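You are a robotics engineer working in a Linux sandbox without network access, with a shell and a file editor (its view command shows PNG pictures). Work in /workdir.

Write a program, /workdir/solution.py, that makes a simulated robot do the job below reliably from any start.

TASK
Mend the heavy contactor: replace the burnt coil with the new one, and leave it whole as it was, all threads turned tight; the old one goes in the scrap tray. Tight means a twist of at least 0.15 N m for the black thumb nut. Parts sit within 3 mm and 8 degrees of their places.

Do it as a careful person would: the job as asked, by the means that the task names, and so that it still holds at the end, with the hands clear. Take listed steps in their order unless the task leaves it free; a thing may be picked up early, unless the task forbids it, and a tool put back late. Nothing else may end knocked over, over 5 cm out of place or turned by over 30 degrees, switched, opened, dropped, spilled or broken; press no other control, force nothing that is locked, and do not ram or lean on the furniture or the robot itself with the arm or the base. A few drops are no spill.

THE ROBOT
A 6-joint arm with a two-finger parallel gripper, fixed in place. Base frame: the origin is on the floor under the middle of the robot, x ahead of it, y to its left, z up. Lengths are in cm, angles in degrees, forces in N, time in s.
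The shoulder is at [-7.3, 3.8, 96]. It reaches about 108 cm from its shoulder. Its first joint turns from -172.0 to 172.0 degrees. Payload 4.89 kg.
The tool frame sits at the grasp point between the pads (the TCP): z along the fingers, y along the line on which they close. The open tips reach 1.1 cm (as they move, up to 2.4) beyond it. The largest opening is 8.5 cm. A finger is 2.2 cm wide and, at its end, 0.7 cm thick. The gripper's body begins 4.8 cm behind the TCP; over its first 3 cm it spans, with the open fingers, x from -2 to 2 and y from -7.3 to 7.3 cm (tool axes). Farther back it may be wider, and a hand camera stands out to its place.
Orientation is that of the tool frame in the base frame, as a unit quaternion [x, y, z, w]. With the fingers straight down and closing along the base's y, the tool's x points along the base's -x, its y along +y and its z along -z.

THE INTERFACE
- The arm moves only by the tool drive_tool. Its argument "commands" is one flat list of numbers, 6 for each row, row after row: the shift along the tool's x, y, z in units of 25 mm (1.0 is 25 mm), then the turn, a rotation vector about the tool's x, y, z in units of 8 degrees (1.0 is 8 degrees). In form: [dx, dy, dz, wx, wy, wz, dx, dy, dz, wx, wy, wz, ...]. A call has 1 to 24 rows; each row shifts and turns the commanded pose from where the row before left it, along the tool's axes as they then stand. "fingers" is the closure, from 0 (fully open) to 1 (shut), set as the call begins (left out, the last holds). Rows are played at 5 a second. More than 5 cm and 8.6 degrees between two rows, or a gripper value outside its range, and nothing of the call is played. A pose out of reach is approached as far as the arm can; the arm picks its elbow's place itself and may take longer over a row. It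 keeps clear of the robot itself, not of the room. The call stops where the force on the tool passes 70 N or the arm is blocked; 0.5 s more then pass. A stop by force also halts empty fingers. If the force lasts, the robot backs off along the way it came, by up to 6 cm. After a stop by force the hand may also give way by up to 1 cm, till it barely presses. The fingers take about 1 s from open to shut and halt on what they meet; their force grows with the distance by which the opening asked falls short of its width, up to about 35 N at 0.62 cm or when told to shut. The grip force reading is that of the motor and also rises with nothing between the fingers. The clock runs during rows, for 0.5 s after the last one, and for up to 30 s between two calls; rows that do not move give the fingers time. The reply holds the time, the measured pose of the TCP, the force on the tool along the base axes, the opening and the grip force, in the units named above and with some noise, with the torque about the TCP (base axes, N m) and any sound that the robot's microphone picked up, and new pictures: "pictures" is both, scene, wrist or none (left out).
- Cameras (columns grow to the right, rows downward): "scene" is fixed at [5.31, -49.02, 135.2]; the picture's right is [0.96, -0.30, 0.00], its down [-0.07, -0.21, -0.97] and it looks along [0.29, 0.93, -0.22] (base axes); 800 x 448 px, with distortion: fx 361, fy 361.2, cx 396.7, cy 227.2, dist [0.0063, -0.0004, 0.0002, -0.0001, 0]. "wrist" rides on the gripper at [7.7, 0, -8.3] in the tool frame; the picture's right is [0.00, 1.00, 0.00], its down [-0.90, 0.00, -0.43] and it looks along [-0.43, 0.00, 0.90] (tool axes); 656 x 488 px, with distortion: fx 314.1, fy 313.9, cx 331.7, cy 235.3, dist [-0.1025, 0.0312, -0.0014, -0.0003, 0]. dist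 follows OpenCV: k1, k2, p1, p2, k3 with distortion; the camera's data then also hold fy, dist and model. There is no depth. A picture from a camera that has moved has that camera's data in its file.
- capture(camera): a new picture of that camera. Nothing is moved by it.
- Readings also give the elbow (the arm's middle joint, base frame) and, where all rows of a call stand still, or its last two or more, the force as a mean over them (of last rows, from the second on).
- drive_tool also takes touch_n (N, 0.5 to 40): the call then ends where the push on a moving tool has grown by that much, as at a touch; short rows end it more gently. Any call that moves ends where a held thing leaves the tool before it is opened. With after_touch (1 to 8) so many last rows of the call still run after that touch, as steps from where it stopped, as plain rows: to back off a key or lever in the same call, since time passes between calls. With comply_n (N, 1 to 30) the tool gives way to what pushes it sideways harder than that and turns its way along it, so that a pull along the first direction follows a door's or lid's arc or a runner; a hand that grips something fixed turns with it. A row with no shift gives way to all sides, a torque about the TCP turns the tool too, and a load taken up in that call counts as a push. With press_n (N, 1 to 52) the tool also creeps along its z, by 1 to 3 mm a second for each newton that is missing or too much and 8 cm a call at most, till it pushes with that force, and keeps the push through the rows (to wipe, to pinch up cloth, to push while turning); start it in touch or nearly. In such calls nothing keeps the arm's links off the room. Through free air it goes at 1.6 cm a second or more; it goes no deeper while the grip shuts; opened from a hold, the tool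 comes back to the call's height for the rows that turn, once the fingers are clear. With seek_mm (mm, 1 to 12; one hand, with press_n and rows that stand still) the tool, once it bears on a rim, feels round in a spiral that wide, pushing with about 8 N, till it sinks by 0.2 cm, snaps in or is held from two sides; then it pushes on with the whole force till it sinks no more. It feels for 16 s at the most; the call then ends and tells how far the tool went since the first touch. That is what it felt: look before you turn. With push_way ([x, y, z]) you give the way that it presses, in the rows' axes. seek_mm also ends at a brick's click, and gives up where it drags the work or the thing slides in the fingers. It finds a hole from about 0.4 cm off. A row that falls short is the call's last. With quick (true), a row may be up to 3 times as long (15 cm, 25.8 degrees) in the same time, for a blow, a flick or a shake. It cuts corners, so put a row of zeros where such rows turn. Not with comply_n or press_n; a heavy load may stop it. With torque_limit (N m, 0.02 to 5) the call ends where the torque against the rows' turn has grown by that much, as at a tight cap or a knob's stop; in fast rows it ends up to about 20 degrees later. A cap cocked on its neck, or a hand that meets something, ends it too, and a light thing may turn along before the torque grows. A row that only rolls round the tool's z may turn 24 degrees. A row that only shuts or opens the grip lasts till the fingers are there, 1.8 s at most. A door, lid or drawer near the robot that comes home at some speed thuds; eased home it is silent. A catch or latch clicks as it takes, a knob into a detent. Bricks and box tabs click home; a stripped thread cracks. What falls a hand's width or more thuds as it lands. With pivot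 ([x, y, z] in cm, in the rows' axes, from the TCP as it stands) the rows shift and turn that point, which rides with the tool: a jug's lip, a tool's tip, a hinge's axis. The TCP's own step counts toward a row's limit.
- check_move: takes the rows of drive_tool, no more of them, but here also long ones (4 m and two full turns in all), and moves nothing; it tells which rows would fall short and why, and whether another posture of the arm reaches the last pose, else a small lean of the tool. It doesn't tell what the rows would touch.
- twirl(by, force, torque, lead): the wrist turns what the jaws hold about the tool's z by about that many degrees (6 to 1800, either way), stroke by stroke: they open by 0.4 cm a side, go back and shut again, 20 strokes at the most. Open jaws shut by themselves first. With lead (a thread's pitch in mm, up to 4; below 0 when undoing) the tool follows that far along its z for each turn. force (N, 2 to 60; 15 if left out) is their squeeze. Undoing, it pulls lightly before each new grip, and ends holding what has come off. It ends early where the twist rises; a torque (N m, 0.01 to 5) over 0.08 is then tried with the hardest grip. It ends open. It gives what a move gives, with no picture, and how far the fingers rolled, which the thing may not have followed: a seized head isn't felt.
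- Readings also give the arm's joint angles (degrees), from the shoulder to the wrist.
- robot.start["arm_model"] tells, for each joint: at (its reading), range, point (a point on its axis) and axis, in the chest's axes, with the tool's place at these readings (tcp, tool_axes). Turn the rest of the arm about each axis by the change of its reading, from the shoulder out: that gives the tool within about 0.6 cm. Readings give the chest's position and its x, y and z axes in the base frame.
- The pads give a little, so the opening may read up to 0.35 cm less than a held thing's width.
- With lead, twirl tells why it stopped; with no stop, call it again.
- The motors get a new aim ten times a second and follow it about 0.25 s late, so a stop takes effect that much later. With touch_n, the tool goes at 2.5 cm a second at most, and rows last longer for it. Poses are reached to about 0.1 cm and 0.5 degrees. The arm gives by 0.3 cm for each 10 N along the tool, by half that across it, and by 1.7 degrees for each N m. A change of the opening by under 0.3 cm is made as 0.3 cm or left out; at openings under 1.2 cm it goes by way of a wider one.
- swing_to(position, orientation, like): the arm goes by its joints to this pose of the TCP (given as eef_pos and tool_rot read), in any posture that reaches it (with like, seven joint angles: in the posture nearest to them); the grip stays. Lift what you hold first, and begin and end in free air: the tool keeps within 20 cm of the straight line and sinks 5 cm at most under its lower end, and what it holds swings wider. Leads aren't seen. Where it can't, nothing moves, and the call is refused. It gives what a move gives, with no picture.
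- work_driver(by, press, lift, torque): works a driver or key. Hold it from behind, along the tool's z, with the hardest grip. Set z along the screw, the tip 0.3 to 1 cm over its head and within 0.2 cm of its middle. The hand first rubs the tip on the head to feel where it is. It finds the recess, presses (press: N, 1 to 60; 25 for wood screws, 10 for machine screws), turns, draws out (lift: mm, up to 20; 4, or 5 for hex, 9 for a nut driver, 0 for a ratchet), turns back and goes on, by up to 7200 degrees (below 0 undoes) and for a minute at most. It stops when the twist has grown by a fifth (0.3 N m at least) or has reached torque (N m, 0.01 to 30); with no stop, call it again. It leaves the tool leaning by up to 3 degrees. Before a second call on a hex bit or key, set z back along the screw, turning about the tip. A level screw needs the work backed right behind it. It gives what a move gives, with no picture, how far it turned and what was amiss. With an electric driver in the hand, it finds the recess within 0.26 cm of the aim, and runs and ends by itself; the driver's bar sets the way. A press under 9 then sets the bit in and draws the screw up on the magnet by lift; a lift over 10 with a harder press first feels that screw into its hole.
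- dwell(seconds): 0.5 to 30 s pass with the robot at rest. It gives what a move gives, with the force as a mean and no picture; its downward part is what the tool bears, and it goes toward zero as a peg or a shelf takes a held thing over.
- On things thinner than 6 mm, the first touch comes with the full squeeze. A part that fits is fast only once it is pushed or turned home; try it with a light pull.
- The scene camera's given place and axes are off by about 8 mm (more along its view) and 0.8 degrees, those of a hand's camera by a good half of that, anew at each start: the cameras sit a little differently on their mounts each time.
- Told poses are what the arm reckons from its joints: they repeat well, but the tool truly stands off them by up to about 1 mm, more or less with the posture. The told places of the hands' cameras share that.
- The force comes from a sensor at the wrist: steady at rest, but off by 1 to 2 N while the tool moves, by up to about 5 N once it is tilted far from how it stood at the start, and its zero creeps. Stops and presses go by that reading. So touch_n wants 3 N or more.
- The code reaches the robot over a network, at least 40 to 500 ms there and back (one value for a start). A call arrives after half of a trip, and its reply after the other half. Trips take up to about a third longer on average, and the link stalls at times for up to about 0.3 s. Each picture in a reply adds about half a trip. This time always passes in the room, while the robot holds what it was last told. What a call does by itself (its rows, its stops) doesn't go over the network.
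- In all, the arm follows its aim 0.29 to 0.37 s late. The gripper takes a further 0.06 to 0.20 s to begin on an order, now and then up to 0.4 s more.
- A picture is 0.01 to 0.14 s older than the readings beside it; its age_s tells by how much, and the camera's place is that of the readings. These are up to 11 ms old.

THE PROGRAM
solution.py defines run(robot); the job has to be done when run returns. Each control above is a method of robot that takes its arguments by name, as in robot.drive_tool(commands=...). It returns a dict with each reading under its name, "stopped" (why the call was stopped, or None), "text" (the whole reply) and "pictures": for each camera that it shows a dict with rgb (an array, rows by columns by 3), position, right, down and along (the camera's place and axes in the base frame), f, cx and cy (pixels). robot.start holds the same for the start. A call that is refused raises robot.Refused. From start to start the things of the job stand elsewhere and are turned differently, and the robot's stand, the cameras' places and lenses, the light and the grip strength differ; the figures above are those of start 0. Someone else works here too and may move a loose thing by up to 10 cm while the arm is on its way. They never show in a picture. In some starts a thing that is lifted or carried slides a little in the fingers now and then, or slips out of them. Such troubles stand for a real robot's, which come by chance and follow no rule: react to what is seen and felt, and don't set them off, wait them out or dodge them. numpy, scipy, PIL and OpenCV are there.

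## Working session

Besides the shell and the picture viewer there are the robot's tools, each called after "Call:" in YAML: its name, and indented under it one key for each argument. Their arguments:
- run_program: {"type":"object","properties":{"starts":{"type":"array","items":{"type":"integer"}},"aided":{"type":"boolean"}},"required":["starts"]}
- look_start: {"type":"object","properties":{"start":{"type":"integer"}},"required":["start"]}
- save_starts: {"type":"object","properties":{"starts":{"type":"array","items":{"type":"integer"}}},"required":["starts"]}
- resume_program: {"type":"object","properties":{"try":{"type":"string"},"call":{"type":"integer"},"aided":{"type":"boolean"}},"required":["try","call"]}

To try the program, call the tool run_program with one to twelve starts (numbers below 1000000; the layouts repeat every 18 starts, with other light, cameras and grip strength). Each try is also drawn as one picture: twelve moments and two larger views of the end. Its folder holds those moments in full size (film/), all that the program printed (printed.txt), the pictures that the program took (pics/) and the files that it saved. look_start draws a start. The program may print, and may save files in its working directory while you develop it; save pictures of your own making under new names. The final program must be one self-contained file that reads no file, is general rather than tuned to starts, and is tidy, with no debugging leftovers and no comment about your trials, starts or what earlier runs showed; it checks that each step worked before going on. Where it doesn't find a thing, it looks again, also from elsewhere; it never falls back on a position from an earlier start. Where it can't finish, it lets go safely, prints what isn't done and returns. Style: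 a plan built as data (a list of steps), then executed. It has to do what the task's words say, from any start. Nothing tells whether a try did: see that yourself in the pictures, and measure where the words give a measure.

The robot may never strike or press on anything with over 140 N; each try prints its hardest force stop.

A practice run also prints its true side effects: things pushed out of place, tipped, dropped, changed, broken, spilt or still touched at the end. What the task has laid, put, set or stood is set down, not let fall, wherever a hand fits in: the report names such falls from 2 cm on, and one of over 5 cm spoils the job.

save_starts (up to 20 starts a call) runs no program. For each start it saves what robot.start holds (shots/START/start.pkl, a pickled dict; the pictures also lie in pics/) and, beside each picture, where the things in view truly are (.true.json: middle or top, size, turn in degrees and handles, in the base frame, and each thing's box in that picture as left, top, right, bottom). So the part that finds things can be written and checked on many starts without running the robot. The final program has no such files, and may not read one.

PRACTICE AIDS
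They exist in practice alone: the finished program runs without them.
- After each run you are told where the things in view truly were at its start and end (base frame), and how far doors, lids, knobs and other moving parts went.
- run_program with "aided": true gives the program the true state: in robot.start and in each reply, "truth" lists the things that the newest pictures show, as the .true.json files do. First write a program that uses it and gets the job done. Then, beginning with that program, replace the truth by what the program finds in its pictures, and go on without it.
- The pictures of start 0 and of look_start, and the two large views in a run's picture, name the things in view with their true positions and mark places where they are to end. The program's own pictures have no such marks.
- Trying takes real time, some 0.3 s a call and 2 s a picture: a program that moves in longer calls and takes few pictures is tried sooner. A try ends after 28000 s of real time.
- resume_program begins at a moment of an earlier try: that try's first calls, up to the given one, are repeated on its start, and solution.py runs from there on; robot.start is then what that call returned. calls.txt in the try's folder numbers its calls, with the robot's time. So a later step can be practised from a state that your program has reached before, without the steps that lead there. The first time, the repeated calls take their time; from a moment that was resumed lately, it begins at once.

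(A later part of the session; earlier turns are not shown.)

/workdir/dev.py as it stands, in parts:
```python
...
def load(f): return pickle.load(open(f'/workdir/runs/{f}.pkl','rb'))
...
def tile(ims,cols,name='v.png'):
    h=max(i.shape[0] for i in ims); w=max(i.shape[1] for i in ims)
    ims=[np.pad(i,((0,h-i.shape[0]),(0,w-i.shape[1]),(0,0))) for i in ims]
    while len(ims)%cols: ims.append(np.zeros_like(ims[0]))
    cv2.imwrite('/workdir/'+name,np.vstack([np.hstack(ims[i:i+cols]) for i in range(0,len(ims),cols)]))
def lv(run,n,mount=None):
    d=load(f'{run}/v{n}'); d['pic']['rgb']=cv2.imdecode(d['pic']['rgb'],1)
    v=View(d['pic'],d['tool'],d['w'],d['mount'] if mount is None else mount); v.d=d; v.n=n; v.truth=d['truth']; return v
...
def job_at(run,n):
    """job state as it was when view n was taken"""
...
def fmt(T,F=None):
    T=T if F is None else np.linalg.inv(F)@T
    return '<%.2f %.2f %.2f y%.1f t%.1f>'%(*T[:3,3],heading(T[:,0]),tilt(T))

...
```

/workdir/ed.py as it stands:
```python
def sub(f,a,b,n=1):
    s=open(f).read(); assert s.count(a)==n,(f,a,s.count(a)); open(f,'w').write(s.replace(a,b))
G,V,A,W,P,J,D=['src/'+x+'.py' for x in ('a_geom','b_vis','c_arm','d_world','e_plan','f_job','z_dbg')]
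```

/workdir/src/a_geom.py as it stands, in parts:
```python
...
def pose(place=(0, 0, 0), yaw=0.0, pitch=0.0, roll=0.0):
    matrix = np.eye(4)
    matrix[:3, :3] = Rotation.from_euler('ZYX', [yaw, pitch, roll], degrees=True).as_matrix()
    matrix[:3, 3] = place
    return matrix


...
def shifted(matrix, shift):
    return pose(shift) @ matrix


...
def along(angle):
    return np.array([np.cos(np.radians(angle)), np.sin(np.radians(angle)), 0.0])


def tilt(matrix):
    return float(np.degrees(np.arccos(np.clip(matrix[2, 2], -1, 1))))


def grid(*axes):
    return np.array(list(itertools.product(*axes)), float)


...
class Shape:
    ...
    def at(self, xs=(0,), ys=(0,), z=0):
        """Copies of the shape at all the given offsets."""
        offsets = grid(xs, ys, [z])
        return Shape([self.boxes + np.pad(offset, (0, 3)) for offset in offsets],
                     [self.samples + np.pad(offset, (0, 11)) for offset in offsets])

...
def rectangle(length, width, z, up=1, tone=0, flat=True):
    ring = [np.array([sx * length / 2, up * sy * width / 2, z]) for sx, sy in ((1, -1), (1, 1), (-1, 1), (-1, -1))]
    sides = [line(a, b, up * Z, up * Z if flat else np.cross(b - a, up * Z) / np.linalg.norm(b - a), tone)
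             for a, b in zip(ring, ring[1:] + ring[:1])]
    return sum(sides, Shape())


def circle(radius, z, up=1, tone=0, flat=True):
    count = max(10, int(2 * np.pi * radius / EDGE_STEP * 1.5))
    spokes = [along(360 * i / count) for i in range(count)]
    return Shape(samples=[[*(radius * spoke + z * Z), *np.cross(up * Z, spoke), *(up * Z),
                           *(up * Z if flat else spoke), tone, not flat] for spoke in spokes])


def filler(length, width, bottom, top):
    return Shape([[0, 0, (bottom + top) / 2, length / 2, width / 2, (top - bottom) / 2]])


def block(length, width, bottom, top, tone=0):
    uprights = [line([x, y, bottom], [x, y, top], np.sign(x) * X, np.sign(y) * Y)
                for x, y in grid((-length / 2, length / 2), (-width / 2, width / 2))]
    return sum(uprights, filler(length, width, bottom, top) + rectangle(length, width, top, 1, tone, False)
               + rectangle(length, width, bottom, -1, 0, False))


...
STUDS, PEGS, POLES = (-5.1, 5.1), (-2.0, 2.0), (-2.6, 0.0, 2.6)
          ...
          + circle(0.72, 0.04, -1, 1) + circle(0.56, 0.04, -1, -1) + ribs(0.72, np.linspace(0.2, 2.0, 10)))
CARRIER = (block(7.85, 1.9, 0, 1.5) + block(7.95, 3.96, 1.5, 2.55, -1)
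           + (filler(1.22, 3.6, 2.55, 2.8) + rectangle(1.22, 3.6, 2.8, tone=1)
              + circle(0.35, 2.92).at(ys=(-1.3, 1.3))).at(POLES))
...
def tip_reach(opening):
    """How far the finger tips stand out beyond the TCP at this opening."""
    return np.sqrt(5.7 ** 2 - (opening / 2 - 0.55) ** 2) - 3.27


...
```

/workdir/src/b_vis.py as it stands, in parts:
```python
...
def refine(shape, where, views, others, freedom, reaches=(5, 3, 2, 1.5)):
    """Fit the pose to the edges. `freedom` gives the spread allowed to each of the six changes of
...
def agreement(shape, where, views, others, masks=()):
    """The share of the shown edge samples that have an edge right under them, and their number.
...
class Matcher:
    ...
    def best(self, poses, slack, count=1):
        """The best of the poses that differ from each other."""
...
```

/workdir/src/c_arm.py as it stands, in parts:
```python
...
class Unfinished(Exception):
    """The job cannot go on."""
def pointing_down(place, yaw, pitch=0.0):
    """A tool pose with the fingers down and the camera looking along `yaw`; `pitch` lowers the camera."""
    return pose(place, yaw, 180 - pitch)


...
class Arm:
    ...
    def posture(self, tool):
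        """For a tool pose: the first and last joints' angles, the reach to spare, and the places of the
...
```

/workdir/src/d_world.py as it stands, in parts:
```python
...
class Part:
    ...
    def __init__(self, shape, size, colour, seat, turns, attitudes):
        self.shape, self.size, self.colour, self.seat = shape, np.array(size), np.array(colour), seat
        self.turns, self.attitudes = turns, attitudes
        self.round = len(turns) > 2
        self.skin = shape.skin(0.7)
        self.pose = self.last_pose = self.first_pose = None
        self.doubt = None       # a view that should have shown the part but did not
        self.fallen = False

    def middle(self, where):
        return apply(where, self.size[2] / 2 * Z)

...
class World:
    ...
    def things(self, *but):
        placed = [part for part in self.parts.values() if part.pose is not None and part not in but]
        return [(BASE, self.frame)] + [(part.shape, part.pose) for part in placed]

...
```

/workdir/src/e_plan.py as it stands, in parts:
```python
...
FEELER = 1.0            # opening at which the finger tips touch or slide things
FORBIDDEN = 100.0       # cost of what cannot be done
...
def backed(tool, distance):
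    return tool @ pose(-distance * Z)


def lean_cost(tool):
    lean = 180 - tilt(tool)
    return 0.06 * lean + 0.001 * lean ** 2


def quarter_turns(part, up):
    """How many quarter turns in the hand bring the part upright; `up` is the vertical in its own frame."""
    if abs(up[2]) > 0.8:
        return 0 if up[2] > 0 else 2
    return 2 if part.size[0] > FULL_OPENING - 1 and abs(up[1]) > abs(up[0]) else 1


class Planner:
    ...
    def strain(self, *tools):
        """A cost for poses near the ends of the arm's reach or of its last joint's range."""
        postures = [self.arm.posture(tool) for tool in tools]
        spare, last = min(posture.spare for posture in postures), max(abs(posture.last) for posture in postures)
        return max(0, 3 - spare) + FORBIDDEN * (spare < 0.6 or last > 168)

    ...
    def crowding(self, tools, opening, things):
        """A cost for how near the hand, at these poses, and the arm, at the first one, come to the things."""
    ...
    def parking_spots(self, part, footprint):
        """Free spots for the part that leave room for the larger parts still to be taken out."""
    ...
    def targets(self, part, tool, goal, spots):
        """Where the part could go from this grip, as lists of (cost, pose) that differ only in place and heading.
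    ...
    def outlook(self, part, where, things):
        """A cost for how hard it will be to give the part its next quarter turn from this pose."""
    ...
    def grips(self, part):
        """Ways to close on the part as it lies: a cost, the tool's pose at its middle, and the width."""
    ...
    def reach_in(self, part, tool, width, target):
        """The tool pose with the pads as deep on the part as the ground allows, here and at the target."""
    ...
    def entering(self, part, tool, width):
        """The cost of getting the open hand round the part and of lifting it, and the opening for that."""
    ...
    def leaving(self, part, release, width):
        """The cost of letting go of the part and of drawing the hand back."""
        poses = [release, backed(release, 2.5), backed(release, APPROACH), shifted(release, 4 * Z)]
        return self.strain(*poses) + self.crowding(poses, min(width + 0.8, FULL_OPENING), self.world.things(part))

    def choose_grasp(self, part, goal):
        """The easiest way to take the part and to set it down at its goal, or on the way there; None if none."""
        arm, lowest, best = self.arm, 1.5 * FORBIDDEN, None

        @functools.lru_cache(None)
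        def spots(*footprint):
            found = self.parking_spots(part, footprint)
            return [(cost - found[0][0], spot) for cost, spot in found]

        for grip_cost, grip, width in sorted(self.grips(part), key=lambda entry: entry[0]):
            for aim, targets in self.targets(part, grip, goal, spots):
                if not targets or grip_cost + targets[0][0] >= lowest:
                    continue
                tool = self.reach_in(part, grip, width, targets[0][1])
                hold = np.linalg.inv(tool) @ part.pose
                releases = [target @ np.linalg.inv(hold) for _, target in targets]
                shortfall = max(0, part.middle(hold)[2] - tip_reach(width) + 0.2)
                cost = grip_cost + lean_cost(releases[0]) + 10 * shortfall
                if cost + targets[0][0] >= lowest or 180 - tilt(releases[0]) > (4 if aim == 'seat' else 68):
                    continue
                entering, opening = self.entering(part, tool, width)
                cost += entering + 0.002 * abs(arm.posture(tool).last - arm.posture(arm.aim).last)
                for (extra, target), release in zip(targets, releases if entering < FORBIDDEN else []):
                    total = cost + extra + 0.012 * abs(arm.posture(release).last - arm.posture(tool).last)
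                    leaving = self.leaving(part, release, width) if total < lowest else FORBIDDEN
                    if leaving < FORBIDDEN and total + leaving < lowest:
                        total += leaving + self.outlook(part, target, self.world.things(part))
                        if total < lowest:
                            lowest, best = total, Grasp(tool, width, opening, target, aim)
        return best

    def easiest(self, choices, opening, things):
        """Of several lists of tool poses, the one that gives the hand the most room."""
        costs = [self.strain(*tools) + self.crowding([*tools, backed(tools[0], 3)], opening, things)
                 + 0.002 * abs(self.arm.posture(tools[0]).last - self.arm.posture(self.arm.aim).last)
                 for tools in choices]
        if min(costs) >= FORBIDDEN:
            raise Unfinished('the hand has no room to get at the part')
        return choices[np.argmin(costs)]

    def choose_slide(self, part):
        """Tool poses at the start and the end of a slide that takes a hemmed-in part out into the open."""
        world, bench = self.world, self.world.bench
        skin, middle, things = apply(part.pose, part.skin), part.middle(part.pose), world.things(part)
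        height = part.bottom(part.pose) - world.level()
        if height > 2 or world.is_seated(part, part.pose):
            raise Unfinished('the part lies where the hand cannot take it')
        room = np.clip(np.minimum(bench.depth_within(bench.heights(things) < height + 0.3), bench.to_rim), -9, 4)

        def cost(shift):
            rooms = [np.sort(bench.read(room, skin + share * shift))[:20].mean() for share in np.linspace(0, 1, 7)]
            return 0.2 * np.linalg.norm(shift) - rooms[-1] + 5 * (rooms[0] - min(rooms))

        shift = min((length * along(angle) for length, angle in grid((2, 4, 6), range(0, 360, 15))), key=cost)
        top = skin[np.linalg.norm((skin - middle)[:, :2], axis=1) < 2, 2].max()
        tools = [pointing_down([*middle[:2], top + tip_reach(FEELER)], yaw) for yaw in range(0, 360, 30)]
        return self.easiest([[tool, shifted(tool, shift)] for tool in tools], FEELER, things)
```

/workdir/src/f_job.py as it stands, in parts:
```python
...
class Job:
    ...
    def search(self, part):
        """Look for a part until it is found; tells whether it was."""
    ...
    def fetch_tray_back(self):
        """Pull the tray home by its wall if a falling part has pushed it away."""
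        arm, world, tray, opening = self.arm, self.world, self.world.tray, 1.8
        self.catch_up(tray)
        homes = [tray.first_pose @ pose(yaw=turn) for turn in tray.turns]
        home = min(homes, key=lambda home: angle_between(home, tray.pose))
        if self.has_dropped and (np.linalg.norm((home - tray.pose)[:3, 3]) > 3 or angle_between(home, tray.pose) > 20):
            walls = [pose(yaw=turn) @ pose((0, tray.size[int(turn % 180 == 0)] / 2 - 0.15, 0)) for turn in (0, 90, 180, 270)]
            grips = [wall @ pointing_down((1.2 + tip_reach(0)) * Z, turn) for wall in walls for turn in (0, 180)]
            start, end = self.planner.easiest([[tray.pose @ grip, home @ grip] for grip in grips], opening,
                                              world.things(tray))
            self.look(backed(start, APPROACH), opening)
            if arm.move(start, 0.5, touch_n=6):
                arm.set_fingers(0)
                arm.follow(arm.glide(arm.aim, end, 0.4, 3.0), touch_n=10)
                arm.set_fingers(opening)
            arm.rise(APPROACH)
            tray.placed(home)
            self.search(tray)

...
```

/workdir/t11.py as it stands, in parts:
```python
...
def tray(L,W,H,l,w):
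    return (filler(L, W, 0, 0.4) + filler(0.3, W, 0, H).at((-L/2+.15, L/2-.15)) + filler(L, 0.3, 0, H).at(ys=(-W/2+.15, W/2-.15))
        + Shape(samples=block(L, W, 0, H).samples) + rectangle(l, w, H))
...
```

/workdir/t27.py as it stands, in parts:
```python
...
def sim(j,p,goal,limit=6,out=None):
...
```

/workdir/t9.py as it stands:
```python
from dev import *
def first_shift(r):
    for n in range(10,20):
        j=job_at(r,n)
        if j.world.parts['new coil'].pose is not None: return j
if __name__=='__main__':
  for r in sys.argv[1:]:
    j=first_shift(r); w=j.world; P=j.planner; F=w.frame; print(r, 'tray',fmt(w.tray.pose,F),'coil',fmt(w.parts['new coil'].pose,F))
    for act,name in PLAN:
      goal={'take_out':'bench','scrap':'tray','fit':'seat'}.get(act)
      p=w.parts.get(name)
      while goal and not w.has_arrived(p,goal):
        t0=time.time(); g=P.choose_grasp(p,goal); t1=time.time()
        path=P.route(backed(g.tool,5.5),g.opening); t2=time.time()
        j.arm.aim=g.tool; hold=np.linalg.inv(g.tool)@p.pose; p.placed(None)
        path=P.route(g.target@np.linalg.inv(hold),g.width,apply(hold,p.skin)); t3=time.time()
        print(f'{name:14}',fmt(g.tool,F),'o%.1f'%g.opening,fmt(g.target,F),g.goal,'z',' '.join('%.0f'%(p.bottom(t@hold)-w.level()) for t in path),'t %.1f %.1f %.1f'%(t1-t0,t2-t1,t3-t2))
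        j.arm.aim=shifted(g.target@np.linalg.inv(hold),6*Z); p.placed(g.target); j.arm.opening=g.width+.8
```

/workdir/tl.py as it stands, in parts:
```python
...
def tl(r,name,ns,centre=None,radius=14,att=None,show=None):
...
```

View /workdir/v.png

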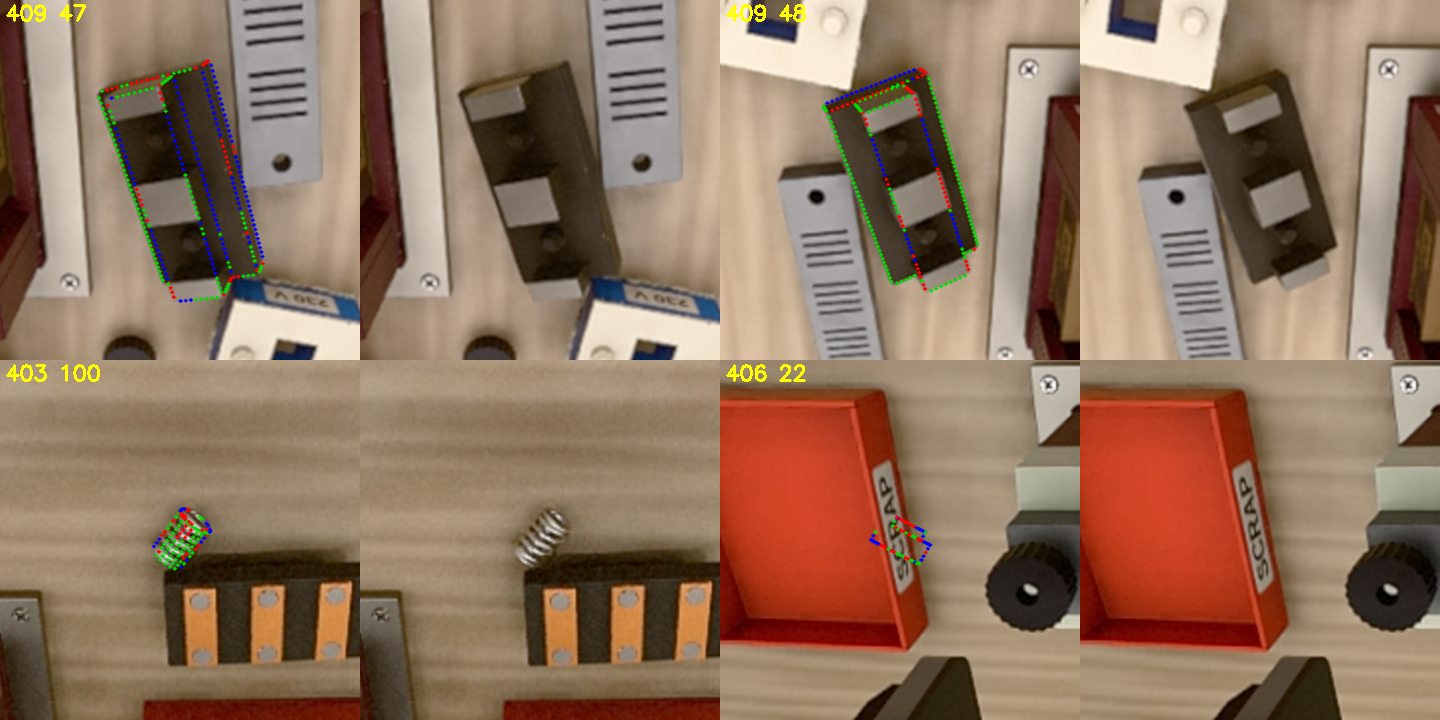

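```bash
cd /workdir && cat >> dev.py <<'E'
def job_state(run,call):
    j=job_at(run,16); w=j.world; d=load(f'{run}/state{call}'); j.arm.aim=j.arm.tool=d['aim']
    for k,(p,l) in d['poses'].items(): w.parts[k].pose,w.parts[k].last_pose=p,l
    return j
E
cat > t33.py <<'E'
from dev import *
j=job_state('018_start401',276); w=j.world; P=j.planner; p=w.parts['new coil']; F=w.frame
print({k:fmt(q.pose,F) for k,q in w.parts.items()})
print('outlook',P.outlook(p,p.pose,w.things(p)))
sp=functools.lru_cache(None)(lambda *f:[(c-P.parking_spots(p,f)[0][0],s) for c,s in P.parking_spots(p,f)])
print([(round(c),fmt(s,F)) for c,s in sp(7,7)])
R=[]
for gc,grip,width in P.grips(p):
  for aim,T in P.targets(p,grip,'seat',sp):
    if not T or not 60<tilt(T[0][1])<120: continue
    tool=P.reach_in(p,grip,width,T[0][1]); hold=np.linalg.inv(tool)@p.pose; rel=[t@np.linalg.inv(hold) for _,t in T]
    if 180-tilt(rel[0])>68: continue
    e,o=P.entering(p,tool,width); L=[(x+P.leaving(p,r,width)+P.outlook(p,t,w.things(p)),x,P.leaving(p,r,width),fmt(t,F)) for (x,t),r in zip(T,rel)]
    b=min(L); R.append((round(gc+lean_cost(rel[0])+e+b[0]),fmt(tool,F),width,round(gc+lean_cost(rel[0])),round(10*max(0,p.middle(hold)[2]-tip_reach(width)+.2)),round(e),round(b[1]),round(b[2]),round(b[0]-b[1]-b[2]),b[3]))
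for r in sorted(R)[:6]: print(r)
E
python3 t33.py
```

```text
{'scrap tray': '<18.42 -6.43 0.00 y-179.0 t0.0>', 'terminal head': '<1.04 -11.95 0.00 y179.7 t0.0>', 'magnet carrier': '<-12.07 -10.00 0.00 y0.1 t0.0>', 'burnt coil': '<17.97 -6.51 0.40 y-0.3 t0.0>', 'new coil': '<17.01 7.04 3.50 y89.7 t180.0>', 'arc cover': '<-9.00 9.00 0.00 y0.3 t0.0>', 'left nut': '<-12.13 0.01 0.00 y-0.0 t0.0>', 'right nut': '<29.09 -15.12 0.00 y135.0 t0.0>', 'left spring': '<-11.06 -4.02 0.00 y-0.0 t0.0>', 'right spring': '<-10.97 4.04 0.00 y-0.0 t0.0>'}
outlook 0.0
[(0, '<17.00 7.00 0.00 y-0.0 t0.0>'), (3, '<24.00 7.00 0.00 y-0.0 t0.0>'), (6, '<5.00 12.00 0.00 y-0.0 t0.0>'), (11, '<11.00 11.00 0.00 y-0.0 t0.0>'), (17, '<13.00 4.00 0.00 y-0.0 t0.0>'), (19, '<28.00 4.00 0.00 y-0.0 t0.0>')]
(64, '<17.01 6.19 2.87 y89.7 t132.0>', np.float64(4.6), 9, 0, 0, 55, 0, 0, '<29.99 -4.99 2.89 y126.5 t90.0>')
(65, '<17.01 6.09 2.75 y89.7 t124.0>', np.float64(4.6), 10, 0, 1, 55, 0, 0, '<28.01 -3.01 2.89 y-59.1 t90.0>')
(65, '<17.01 6.57 3.15 y-90.3 t156.0>', np.float64(4.6), 10, 0, 0, 55, 0, 0, '<29.99 -4.99 2.89 y129.1 t90.0>')
(74, '<17.01 6.30 2.98 y89.7 t140.0>', np.float64(4.6), 10, 0, 0, 55, 10, 0, '<29.99 -4.99 2.89 y120.9 t90.0>')
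(79, '<16.52 7.05 2.88 y179.7 t148.0>', np.float64(5.8), 13, 0, 0, 37, 4, 25, '<16.00 4.60 2.29 y0.0 t90.0>')
(80, '<16.42 7.05 2.81 y179.7 t140.0>', np.float64(5.8), 13, 0, 6, 37, 0, 25, '<16.00 4.60 2.29 y0.0 t90.0>')
```

```bash
cd /workdir && python3 - <<'E'
from ed import *
sub(G,"""CARRIER = (block(7.85, 1.9, 0, 1.5) + block(7.95, 3.96, 1.5, 2.55, -1)
""","""CARRIER = (block(1.5, 1.9, 0, 1.5) + block(0.8, 1.9, 0, 1.5).at((-3.53, 3.53)) + block(7.95, 3.96, 1.5, 2.55, -1)
""")
sub(W,"""        self.fallen = False
""","""        self.fallen = False
        self.idle_moves = 0     # moves in a row that have brought it no nearer to its goal
""")
sub(P,'''    def choose_grasp(self, part, goal):
''','''    def is_idle(self, part, goal, aim, target):
        """Whether a move to the target leaves the part as far from its goal as it is now."""
        before, after = (quarter_turns(part, where[2, :3]) for where in (part.pose, target))
        return after >= before and (aim != goal or after > 0)

    def choose_grasp(self, part, goal):
''')
sub(P,"""                cost = grip_cost + lean_cost(releases[0]) + 10 * shortfall
""","""                idling = 20 * part.idle_moves * self.is_idle(part, goal, aim, targets[0][1])
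                cost = grip_cost + lean_cost(releases[0]) + 10 * shortfall + idling
""")
sub(P,"""        return best

    def easiest""","""        part.idle_moves = part.idle_moves + 1 if best and self.is_idle(part, goal, best.goal, best.target) else 0
        return best

    def easiest""")
sub(P,'''        """Of several lists of tool poses, the one that gives the hand the most room."""
        costs = [self.strain(*tools) + self.crowding([*tools, backed(tools[0], 3)], opening, things)
                 + 0.002 * abs(self.arm.posture(tools[0]).last - self.arm.posture(self.arm.aim).last)
                 for tools in choices]
        if min(costs) >= FORBIDDEN:
            raise Unfinished('the hand has no room to get at the part')
        return choices[np.argmin(costs)]
''','''        """Of several moves, given as (cost, start, end), the start and end of the one that suits the hand best."""
        costs = [cost + self.strain(start, end) + self.crowding([start, end, backed(start, 3)], opening, things)
                 + 0.002 * abs(self.arm.posture(start).last - self.arm.posture(self.arm.aim).last)
                 for cost, start, end in choices]
        if min(costs) >= FORBIDDEN:
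            raise Unfinished('the hand has no room to get at the part')
        return choices[np.argmin(costs)][1:]
''')
sub(P,'''        tools = [pointing_down([*middle[:2], top + tip_reach(FEELER)], yaw) for yaw in range(0, 360, 30)]
        return self.easiest([[tool, shifted(tool, shift)] for tool in tools], FEELER, things)
''','''        tools = [(2 * aside, pointing_down([*middle[:2], top + tip_reach(FEELER)] + aside * along(yaw), yaw + turn))
                 for aside, yaw, turn in grid((0, 0.5, 1.0), range(0, 360, 30), (0, 180))]
        return self.easiest([(cost, tool, shifted(tool, shift)) for cost, tool in tools], FEELER, things)
''')
sub(P,"        def cost(shift):\n            rooms","        def effort(shift):\n            rooms")
sub(P,"range(0, 360, 15))), key=cost)","range(0, 360, 15))), key=effort)")
sub(J,"""            walls = [pose(yaw=turn) @ pose((0, tray.size[int(turn % 180 == 0)] / 2 - 0.15, 0)) for turn in (0, 90, 180, 270)]
""","""            walls = [pose(yaw=90 * i) @ pose((width / 2 - 0.15) * Y) for i, width in enumerate(tray.size[[1, 0, 1, 0]])]
""")
sub(J,"""            start, end = self.planner.easiest([[tray.pose @ grip, home @ grip] for grip in grips], opening,
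                                              world.things(tray))
""","""            pulls = [(0, tray.pose @ grip, home @ grip) for grip in grips]
            start, end = self.planner.easiest(pulls, opening, world.things(tray))
""")
E
cat > t34.py <<'E'
from tl import *
from t27 import sim
S=[]
tl('018_start409','magnet carrier',(45,46));tl('018_start409','magnet carrier',(47,48),(2.7,7.8,0),3,show=S);tl('015_start301','magnet carrier',(56,57),(19.5,13.5,0),3,show=S)
tl('015_start301','magnet carrier',(77,78),(17.5,14.5,0),3);tl('012_start200','magnet carrier',(28,29),(0,0,6),3)
tile(S,4)
for r,c,n in (('018_start401',276,'new coil'),('018_start403',225,'left spring')):
    j=job_state(r,c); o=[]; print(r,sim(j,j.world.parts[n],'seat',out=o),o)
E
python3 t34.py; for r in runs/018_* runs/015_* runs/013_*; do grep -B1 'inspect .* = True' $r/log.txt | grep locate | awk '$1>130' ; done | python3 -c "
import sys,re,collections
D=collections.defaultdict(list)
for l in sys.stdin:
    m=re.search(r'locate (\w+) (\w+) .*? = \[\[<\S+ \S+ \S+ \S+ t(\d+)> (\S+?)\]',l)
    if m: t=int(m[3]); D[m[2],'up' if t<5 else 'side' if 85<t<95 else 'inv' if t>150 else 'askew'].append(float(m[4]))
for k in sorted(D): print(k,len(D[k]),sorted(D[k])[:4])
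"
```

```text
doubts [] 018_start409 magnet carrier (45, 46) 7.6s <2.73 7.83 3.30 y-163.8 t160.8>0.72 <2.60 8.18 1.98 y-163.2 t90.0>0.47 <2.52 8.60 2.51 y-163.9 t103.4>0.44
doubts [] 018_start409 magnet carrier (47, 48) 3.7s <2.73 7.84 3.25 y16.3 t161.6>0.67 <2.73 7.84 3.25 y-163.7 t161.7>0.67
doubts [] 015_start301 magnet carrier (56, 57) 2.9s <19.49 13.50 1.98 y175.8 t90.0>0.72 <19.49 13.51 2.03 y175.8 t89.5>0.67 <19.94 16.47 1.98 y175.8 t90.0>0.50
doubts [] 015_start301 magnet carrier (77, 78) 3.5s <17.60 14.62 0.00 y161.3 t0.0>0.97 <17.60 14.62 0.00 y161.3 t0.0>0.97 <17.60 14.62 0.00 y161.3 t0.0>0.97
doubts ['burnt coil', 'left spring', 'right spring'] 012_start200 magnet carrier (28, 29) 3.5s <0.04 -0.02 5.40 y-0.3 t0.0>0.81 <0.04 -0.03 5.40 y-0.3 t0.0>0.81 <0.02 -0.06 5.46 y-0.3 t0.6>0.74
018_start401 4 ['0>0:t180', '48>42:t90', '56>34:t0', '0>0:t0']
018_start403 4 ['SLIDE[-0.  4.]', '0>0:t90', '24>66:t0', '0>0:t0']
('carrier', 'side') 3 [0.64, 0.65, 0.73]
('carrier', 'up') 14 [0.85, 0.86, 0.86, 0.89]
('coil', 'inv') 7 [0.84, 0.85, 0.88, 0.89]
('coil', 'side') 4 [0.76, 0.87, 0.9, 0.91]
('coil', 'up') 9 [0.98, 0.99, 1.03, 1.04]
('cover', 'askew') 1 [0.93]
('cover', 'inv') 2 [1.03, 1.06]
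('cover', 'up') 7 [1.03, 1.03, 1.04, 1.04]
('head', 'inv') 7 [0.85, 0.85, 0.86, 0.87]
('head', 'up') 9 [0.97, 0.99, 1.01, 1.06]
('nut', 'askew') 1 [0.63]
('nut', 'inv') 6 [0.76, 0.78, 0.79, 0.84]
('nut', 'side') 2 [0.62, 0.65]
('nut', 'up') 12 [0.94, 0.95, 0.96, 0.98]
('spring', 'askew') 2 [0.59, 0.61]
('spring', 'side') 17 [0.56, 0.58, 0.59, 0.63]
('spring', 'up') 11 [0.96, 0.98, 1.01, 1.03]
('tray', 'up') 6 [0.9, 0.92, 0.95, 0.96]
```

View /workdir/v.png

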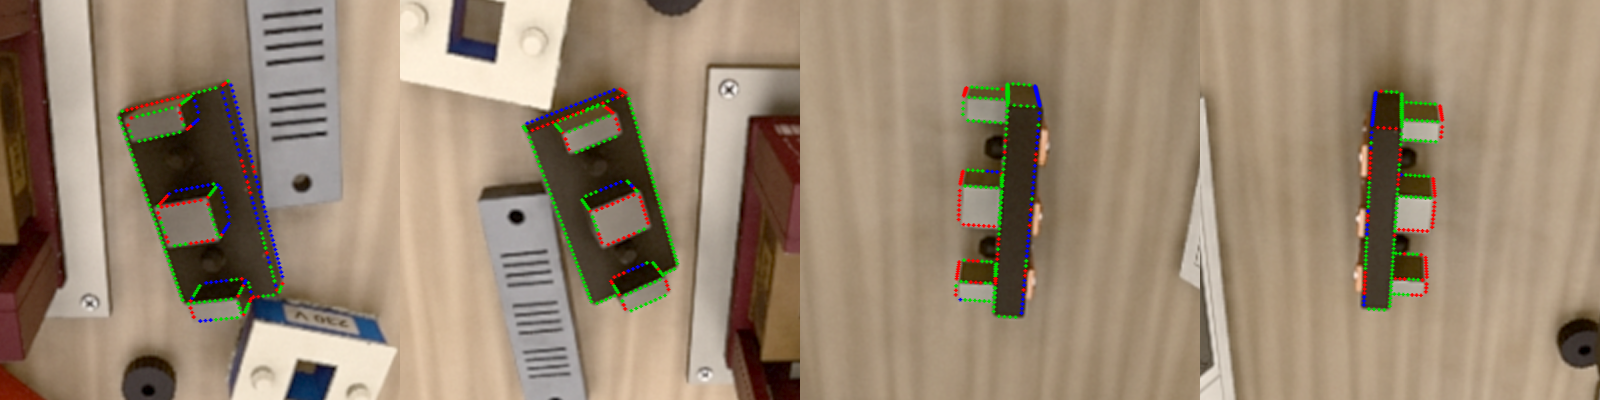

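```bash
cd /workdir && cat > t35.py <<'E'
from tl import *
C=[]
for r,ns,c in (('018_start409',(47,48),(2.7,7.8,0)),('015_start301',(56,57),(19.5,13.5,0)),('015_start301',(77,78),(17.5,14.5,0)),('012_start200',(28,29),(0,0,6))):
    T=tl(r,'magnet carrier',ns,c,3)[0][0]; j=job_at(r,ns[-1]); C.append((T,[lv(r,n,j.arm.mount) for n in ns],j.world.things(j.world.parts['magnet carrier'])))
def mk(a,b,w,u,z0,z1,z2,L,Wd,tone=-1):
    return (block(a,w,z0,z1)+block(b,w,z0,z1).at((-u,u))+block(L,Wd,z1,z2,tone)+(filler(1.22,3.6,2.55,2.8)+rectangle(1.22,3.6,2.8,tone=1)+circle(0.35,2.92).at(ys=(-1.3,1.3))).at(POLES))
def sc(x,tone=-1):
    s=mk(*x,tone); return [agreement(s,refine(s,T,V,O,[.3]*3+[5]*3,(2,1.5)),V,O)[0] for T,V,O in C]
x=np.array([1.5,.8,1.9,3.53,0,1.5,2.55,7.95,3.96]); best=sum(sc(x)); print(np.round(sc(x),2),np.round(sc(x,0),2))
for it in range(2):
  for i in range(9):
    for d in (.06,-.06):
        while True:
            y=x.copy(); y[i]+=d; s=sum(sc(y))
            if s>best+.004: x,best=y,s
            else: break
print(x.round(2),np.round(sc(x),2),np.round(sc(x,0),2))
E
timeout 560 python3 t35.py | tail -2; for r in runs/018_* runs/015_*; do grep -E 'locate .* (spring|nut) .*= \[\[<\S+ \S+ \S+ \S+ t(8|9)' $r/log.txt | sed "s/^/${r: -3} /" | cut -c1-90; done | grep -v ^408
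```

```text
[0.66 0.67 0.9  0.64] [0.75 0.8  0.92 0.72]
[1.56 0.8  1.96 3.53 0.12 1.5  2.55 7.95 3.96] [0.69 0.77 0.91 0.64] [0.78 0.84 0.93 0.72]
402   383.1    locate left nut [v21 v22] = [[<5.18 -19.40 1.10 y-0 t90> 0.47] [<5.16 -19.4
402   396.0    locate left nut [v23 v24] = [[<18.72 -11.44 1.15 y-1 t90> 0.49] [<15.22 -11
403  1086.0    locate left spring [v83 v84] = [[<0.95 -9.15 0.69 y-178 t90> 0.96] [<0.95 -
403  1102.0    locate left spring [v85 v86] = [[<1.07 -11.38 0.69 y-176 t90> 0.88] [<0.84 
403  1132.7    locate left spring [v88 v89] = [[<0.00 -8.53 0.69 y-179 t90> 0.87] [<0.01 -
403  1149.0    locate left spring [v90 v91] = [[<0.03 -10.93 0.70 y-0 t90> 0.78] [<0.01 -8
403  1213.5    locate left spring [v98 v99] = [[<13.09 6.34 0.70 y-33 t90> 0.91] [<13.18 6
403  1228.3    locate left spring [v100 v101] = [[<13.14 6.33 0.69 y-35 t90> 0.77] [<14.61
404  1068.8    locate right spring [v79 v80] = [[<2.69 -6.91 0.69 y-89 t90> 0.82] [<2.70 -
404  1083.6    locate right spring [v81 v82] = [[<2.72 -6.93 0.68 y-91 t90> 0.79] [<2.72 -
405   986.9    locate right spring [v76 v77] = [[<8.81 10.61 0.68 y-178 t90> 0.70] [<8.81 
405  1001.8    locate right spring [v78 v79] = [[<9.26 13.11 0.69 y-170 t90> 0.84] [<9.13 
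405  1023.2    locate right spring [v81 v82] = [[<9.36 13.06 0.68 y1 t90> 0.70] [<9.32 13.
405  1038.2    locate right spring [v83 v84] = [[<9.27 13.34 0.69 y-5 t90> 0.66] [<9.39 13
406   429.1    locate left nut [v26 v27] = [[<-21.31 -16.94 1.10 y90 t90> 0.54] [<-21.31 -
406   480.2    locate left nut [v32 v33] = [[<31.78 8.17 1.11 y91 t90> 0.48] [<33.62 8.21 
301   605.4    locate left spring [v30 v31] = [[<-12.57 2.10 0.67 y139 t90> 0.92] [<-12.65
301   619.8    locate left spring [v32 v33] = [[<-11.06 3.58 0.69 y133 t90> 0.76] [<-12.67
```

```bash
cd /workdir && ls && wc -l src/*.py && cat build.sh && cat cfg.json && cat src/a_geom.py
```

```text
__pycache__
brief.sh
build.sh
cal0.py
cal16.npy
cals.pkl
cfg.json
cfg_drop.json
crop.py
dev.py
ed.py
fit16.pkl
lib0.py
lib1.py
m0.png
m1.png
m2.png
m3.py
meas.py
meas2.py
o1.txt
o2.txt
old
pics
runs
shots
show.py
solution.py
src
start0
t1.py
t10.py
t11.py
t12.py
t13.py
t14.py
t15.py
t16.py
t17.py
t18.py
t19.py
t2.py
t20.py
t21.py
t22.py
t23.py
t24.py
t25.py
t26.py
t27.py
t28.py
t29.py
t3.py
t30.py
t31.py
t32.py
t33.py
t34.py
t35.py
t4.py
t5.py
t6.py
t7.py
t8.py
t9.py
tl.py
tools.py
v.png
v2.png
  251 src/a_geom.py
  296 src/b_vis.py
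  132 src/c_arm.py
  243 src/d_world.py
  309 src/e_plan.py
  413 src/f_job.py
  107 src/z_dbg.py
 1751 total
#!/bin/bash
# build.sh dev|final
cd /workdir
if [ "$1" = dev ]; then cat src/[a-y]_*.py src/z_dbg.py > solution.py; else cat src/[a-y]_*.py > solution.py; fi
python3 -m py_compile solution.py && wc -l solution.py
{"drop":0.3,"each":1,"above":1.5}
"""Replace the burnt coil of the heavy contactor and put the contactor together again.

Everything is found with the wrist camera, by fitting wire models of the parts to the edges in its
pictures. Lengths are in cm, angles in degrees, forces in N. A pose is a 4 x 4 matrix. A part's own
frame has its origin in the middle of its underside, x along its length and z up.
"""
import collections
import functools
import itertools

import cv2
import numpy as np
from scipy.optimize import least_squares
from scipy.spatial.transform import Rotation

# ---------------------------------------------------------------------------------------- geometry

X, Y, Z = np.eye(3)


def pose(place=(0, 0, 0), yaw=0.0, pitch=0.0, roll=0.0):
    matrix = np.eye(4)
    matrix[:3, :3] = Rotation.from_euler('ZYX', [yaw, pitch, roll], degrees=True).as_matrix()
    matrix[:3, 3] = place
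    return matrix


def apply(matrix, points):
    """Points carried by one pose, or by each of a stack of poses."""
    moved = np.asarray(points, float) @ np.swapaxes(matrix[..., :3, :3], -1, -2)
    return moved + (matrix[:3, 3] if matrix.ndim == 2 else matrix[:, None, :3, 3])


def nudged(matrix, change):
    """The pose shifted by change[:3] and turned about its origin by change[3:6], in base axes."""
    change = np.asarray(change, float)
    result = np.broadcast_to(matrix, change.shape[:-1] + (4, 4)).copy()
    result[..., :3, :3] = Rotation.from_rotvec(change[..., 3:6], degrees=True).as_matrix() @ result[..., :3, :3]
    result[..., :3, 3] += change[..., :3]
    return result


def shifted(matrix, shift):
    return pose(shift) @ matrix


def wrap(angle, period=360.0):
    return (angle + period / 2) % period - period / 2


def unit(vector):
    return vector / max(np.linalg.norm(vector), 1e-9)


def heading(vector):
    return float(np.degrees(np.arctan2(vector[1], vector[0])))


def along(angle):
    return np.array([np.cos(np.radians(angle)), np.sin(np.radians(angle)), 0.0])


def tilt(matrix):
    return float(np.degrees(np.arccos(np.clip(matrix[2, 2], -1, 1))))


def grid(*axes):
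    return np.array(list(itertools.product(*axes)), float)


def span(reach, step):
    count = int(round(reach / step))
    return np.arange(-count, count + 1) * step


def turn_onto(vector, goal):
    """The smallest turn, as a rotation vector, that brings one unit vector onto another."""
    axis = np.cross(vector, goal)
    return unit(axis) * np.degrees(np.arctan2(np.linalg.norm(axis), vector @ goal))


def angle_between(first, second):
    return float(np.degrees(np.arccos(np.clip(((first[:3, :3] * second[:3, :3]).sum() - 1) / 2, -1, 1))))


# ------------------------------------------------------------------------------------- wire models

EDGE_STEP = 0.2


class Shape:
    """Boxes (rows of middle and half size) that fill a thing, and samples along its edges.

    A sample has a place, a direction and the normals of the faces on its two sides. Its tone is
    +1 or -1 where the first face is known to be the brighter or the darker one. A faint sample
    shows only where it lies on the outline.
    """

    def __init__(self, boxes=(), samples=()):
        self.boxes = np.reshape(np.array(boxes, float), (-1, 6))
        self.samples = np.reshape(np.array(samples, float), (-1, 14))
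        self.place, self.way, self.face, self.flank = np.split(self.samples[:, :12], 4, axis=1)
        self.tone, self.faint = self.samples[:, 12], self.samples[:, 13] > 0

    def __add__(self, other):
        return Shape(np.vstack([self.boxes, other.boxes]), np.vstack([self.samples, other.samples]))

    def at(self, xs=(0,), ys=(0,), z=0):
        """Copies of the shape at all the given offsets."""
        offsets = grid(xs, ys, [z])
        return Shape([self.boxes + np.pad(offset, (0, 3)) for offset in offsets],
                     [self.samples + np.pad(offset, (0, 11)) for offset in offsets])

    def skin(self, step):
        """Points on the faces of the boxes, at most `step` apart."""
        points = []
        for box in self.boxes:
            lattice = grid(*[np.linspace(-1, 1, int(2 * half / step) + 2) for half in box[3:]])
            points.append(box[:3] + box[3:] * lattice[np.abs(lattice).max(1) == 1])
        return np.vstack(points)


def line(start, end, face, flank, tone=0, faint=False):
    start, step = np.array(start, float), np.subtract(end, start)
    length = np.linalg.norm(step)
    shares = np.linspace(0, 1, int(length / EDGE_STEP + 1.5))[1:-1]
    return Shape(samples=[[*(start + share * step), *(step / length), *face, *flank, tone, faint] for share in shares])


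def rectangle(length, width, z, up=1, tone=0, flat=True):
    ring = [np.array([sx * length / 2, up * sy * width / 2, z]) for sx, sy in ((1, -1), (1, 1), (-1, 1), (-1, -1))]
    sides = [line(a, b, up * Z, up * Z if flat else np.cross(b - a, up * Z) / np.linalg.norm(b - a), tone)
             for a, b in zip(ring, ring[1:] + ring[:1])]
    return sum(sides, Shape())


def circle(radius, z, up=1, tone=0, flat=True):
    count = max(10, int(2 * np.pi * radius / EDGE_STEP * 1.5))
    spokes = [along(360 * i / count) for i in range(count)]
    return Shape(samples=[[*(radius * spoke + z * Z), *np.cross(up * Z, spoke), *(up * Z),
                           *(up * Z if flat else spoke), tone, not flat] for spoke in spokes])


def filler(length, width, bottom, top):
    return Shape([[0, 0, (bottom + top) / 2, length / 2, width / 2, (top - bottom) / 2]])


def block(length, width, bottom, top, tone=0):
    uprights = [line([x, y, bottom], [x, y, top], np.sign(x) * X, np.sign(y) * Y)
                for x, y in grid((-length / 2, length / 2), (-width / 2, width / 2))]
    return sum(uprights, filler(length, width, bottom, top) + rectangle(length, width, top, 1, tone, False)
               + rectangle(length, width, bottom, -1, 0, False))


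def barrel(radius, bottom, top):
    sides = [line(radius * along(a) + bottom * Z, radius * along(a) + top * Z, along(a - 7.5), along(a + 7.5), 0, True)
             for a in range(0, 360, 15)]
    core = [filler(a * radius, b * radius, bottom, top) for a, b in ((1.9, 0.6), (1.4, 1.4), (0.6, 1.9))]
    return sum(sides + core, Shape())


def post(radius, bottom, top):
    return barrel(radius, bottom, top) + circle(radius, top, flat=False) + circle(radius, bottom, -1, flat=False)


def ribs(radius, heights):
    """Rings round a barrel. Their short normals make them count only where they are seen square on."""
    return Shape(samples=[[*(radius * along(a) + z * Z), *along(a + 90), *along(a) / 4, *along(a) / 4, 0, False]
                          for a, z in grid(range(0, 360, 20), heights)])


STUDS, PEGS, POLES = (-5.1, 5.1), (-2.0, 2.0), (-2.6, 0.0, 2.6)

BASE = (block(15.5, 9.1, 0, 0.8) + circle(0.32, 0.8).at((-7.06, 7.06), (-3.82, 3.82))
        + block(11.95, 5.9, 0.8, 1.8) + block(1.82, 5.53, 1.8, 7).at((-5.07, 5.07))
        + (filler(0.58, 0.58, 1.8, 7) + rectangle(0.58, 0.58, 7)).at((-3.8, 3.8), (-2.45, 2.45))
        + filler(1.5, 1.9, 1.8, 4.4) + rectangle(1.25, 1.63, 4.54, tone=1)
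        + (filler(0.8, 2, 1.8, 4.54) + rectangle(0.8, 2, 4.54, tone=1)).at((-3.54, 3.54))
        + barrel(0.28, 7, 12).at(STUDS))
COIL = (block(5.78, 4.58, 0, 0.2) + filler(5.6, 4.4, 0.2, 2.6) + block(5.78, 4.58, 2.6, 2.8)
        + rectangle(1.65, 2.05, 2.8, tone=-1) + rectangle(1.65, 2.05, 0, -1, -1) + filler(0.8, 0.8, 2.8, 3.5).at(PEGS))
SPRING = (barrel(0.7, 0, 2.2) + circle(0.72, 2.16, tone=1) + circle(0.56, 2.16, tone=-1)
          + circle(0.72, 0.04, -1, 1) + circle(0.56, 0.04, -1, -1) + ribs(0.72, np.linspace(0.2, 2.0, 10)))
CARRIER = (block(1.5, 1.9, 0, 1.5) + block(0.8, 1.9, 0, 1.5).at((-3.53, 3.53)) + block(7.95, 3.96, 1.5, 2.55, -1)
           + (filler(1.22, 3.6, 2.55, 2.8) + rectangle(1.22, 3.6, 2.8, tone=1)
              + circle(0.35, 2.92).at(ys=(-1.3, 1.3))).at(POLES))
HEAD = (block(11.95, 5.55, 0, 2.4, 1) + rectangle(1.75, 2.35, 2.4, tone=-1).at(POLES)
        + circle(0.43, 2.4, tone=-1).at(POLES, (-2.15, 2.15)) + circle(0.34, 2.4, tone=-1).at(STUDS))
COVER = (block(11.92, 2.92, 0, 1.4) + circle(0.33, 1.4, tone=-1).at(STUDS)
         + rectangle(0.17, 1.95, 1.4, tone=-1).at((-0.75, -0.25, 0.25, 0.75)).at(POLES))
NUT = post(0.7, 0, 0.42) + post(1.16, 0.42, 1.41) + circle(0.3, 1.41) + circle(0.3, 0, -1)
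TRAY = (filler(11.9, 9.9, 0, 0.4) + filler(0.22, 9.9, 0, 2.55).at((-5.84, 5.84))
        + filler(11.9, 0.22, 0, 2.55).at(ys=(-4.85, 4.85))
        + Shape(samples=block(11.9, 9.92, 0, 2.55).samples) + rectangle(11.47, 9.48, 2.55))
WHOLE = BASE + COIL.at(z=1.8) + HEAD.at(z=7) + COVER.at(z=9.4) + NUT.at(STUDS, z=10.8)
WRIST = filler(7.4, 7.4, -20, -8) + filler(4.5, 4.6, -12, -8.8).at([4.3]) + filler(4.2, 4.6, -11.5, -7.2).at([8.6])


def tip_reach(opening):
    """How far the finger tips stand out beyond the TCP at this opening."""
    return np.sqrt(5.7 ** 2 - (opening / 2 - 0.55) ** 2) - 3.27


def hand_shape(opening):
    """The fingers, their linkage and the gripper's body, in the tool frame."""
    tip, side = tip_reach(opening), opening / 2
    swing = np.arcsin((side - 0.55) / 5.7) + 0.98
    pin, elbow = (side + 2.55, tip - 5.1), (3.06 + 3.18 * np.sin(swing), 3.18 * np.cos(swing) - 8.35)
    links = [filler(2.8, 1.5, z - 0.75, z + 0.75).at(ys=(-y, y)) for y, z in np.linspace(pin, elbow, 5)]
    return sum(links, filler(2.3, 0.8, tip - 3.8, tip).at(ys=(-side - 0.4, side + 0.4))
               + filler(2.0, 1.4, tip - 4.0, tip - 1.9).at(ys=(-side - 0.7, side + 0.7))
               + filler(3.9, 2.4, tip - 7.0, tip - 3.7).at(ys=(-side - 0.9, side + 0.9))
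               + filler(4.0, 2 * side + 5.0, -8.0, -4.8) + filler(2.8, 2 * elbow[0], -9.0, elbow[1]))


@functools.lru_cache(None)
def hand_points(opening):
    """Points on the hand, wrist and camera in the tool frame, and the room that each should have."""
    tips = rectangle(2.3, 0.8, tip_reach(opening)).at(ys=(-opening / 2 - 0.4, opening / 2 + 0.4))
    points = np.vstack([tips.place, hand_shape(opening).skin(1.0), WRIST.skin(1.5)])
    return points, np.interp(tip_reach(opening) - points[:, 2], [0, 2, 4], [0.18, 0.25, 0.8])


def gaps(points, things, limit=5.0):
    """Each point's distance, up to the limit, from the things, given as (shape, pose); below 0 inside."""
    gap = np.full(len(points), limit)
    for shape, where in things:
        local, (middles, halves) = apply(np.linalg.inv(where), points), np.hsplit(shape.boxes, 2)
        near = np.flatnonzero((np.abs(local) < (np.abs(middles) + halves).max(0) + limit).all(1))
        beyond = np.abs(local[near, None] - middles) - halves
        distance = np.linalg.norm(np.maximum(beyond, 0), axis=2) + np.minimum(beyond.max(2), 0)
        gap[near] = np.minimum(gap[near], distance.min(1))
    return gap


def blocked(points, eye, things):
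    """Which points are hidden from the eye by any of the things, given as (shape, pose)."""
    hidden = np.zeros(len(points), bool)
    for shape, where in things:
        back = np.linalg.inv(where)
        start = apply(back, eye)
        rays = apply(back, points) - start
        rays *= 1 - 0.08 / np.linalg.norm(rays, axis=1, keepdims=True)
        rays[np.abs(rays) < 1e-9] = 1e-9
        middle = (shape.boxes[:, None, :3] - start) / rays
        half = (shape.boxes[:, None, 3:] - 0.005) / np.abs(rays)
        enter, leave = (middle - half).max(-1), (middle + half).min(-1)
        hidden |= ((enter < leave) & (enter < 1) & (leave > 0)).any(0)
    return hidden
```

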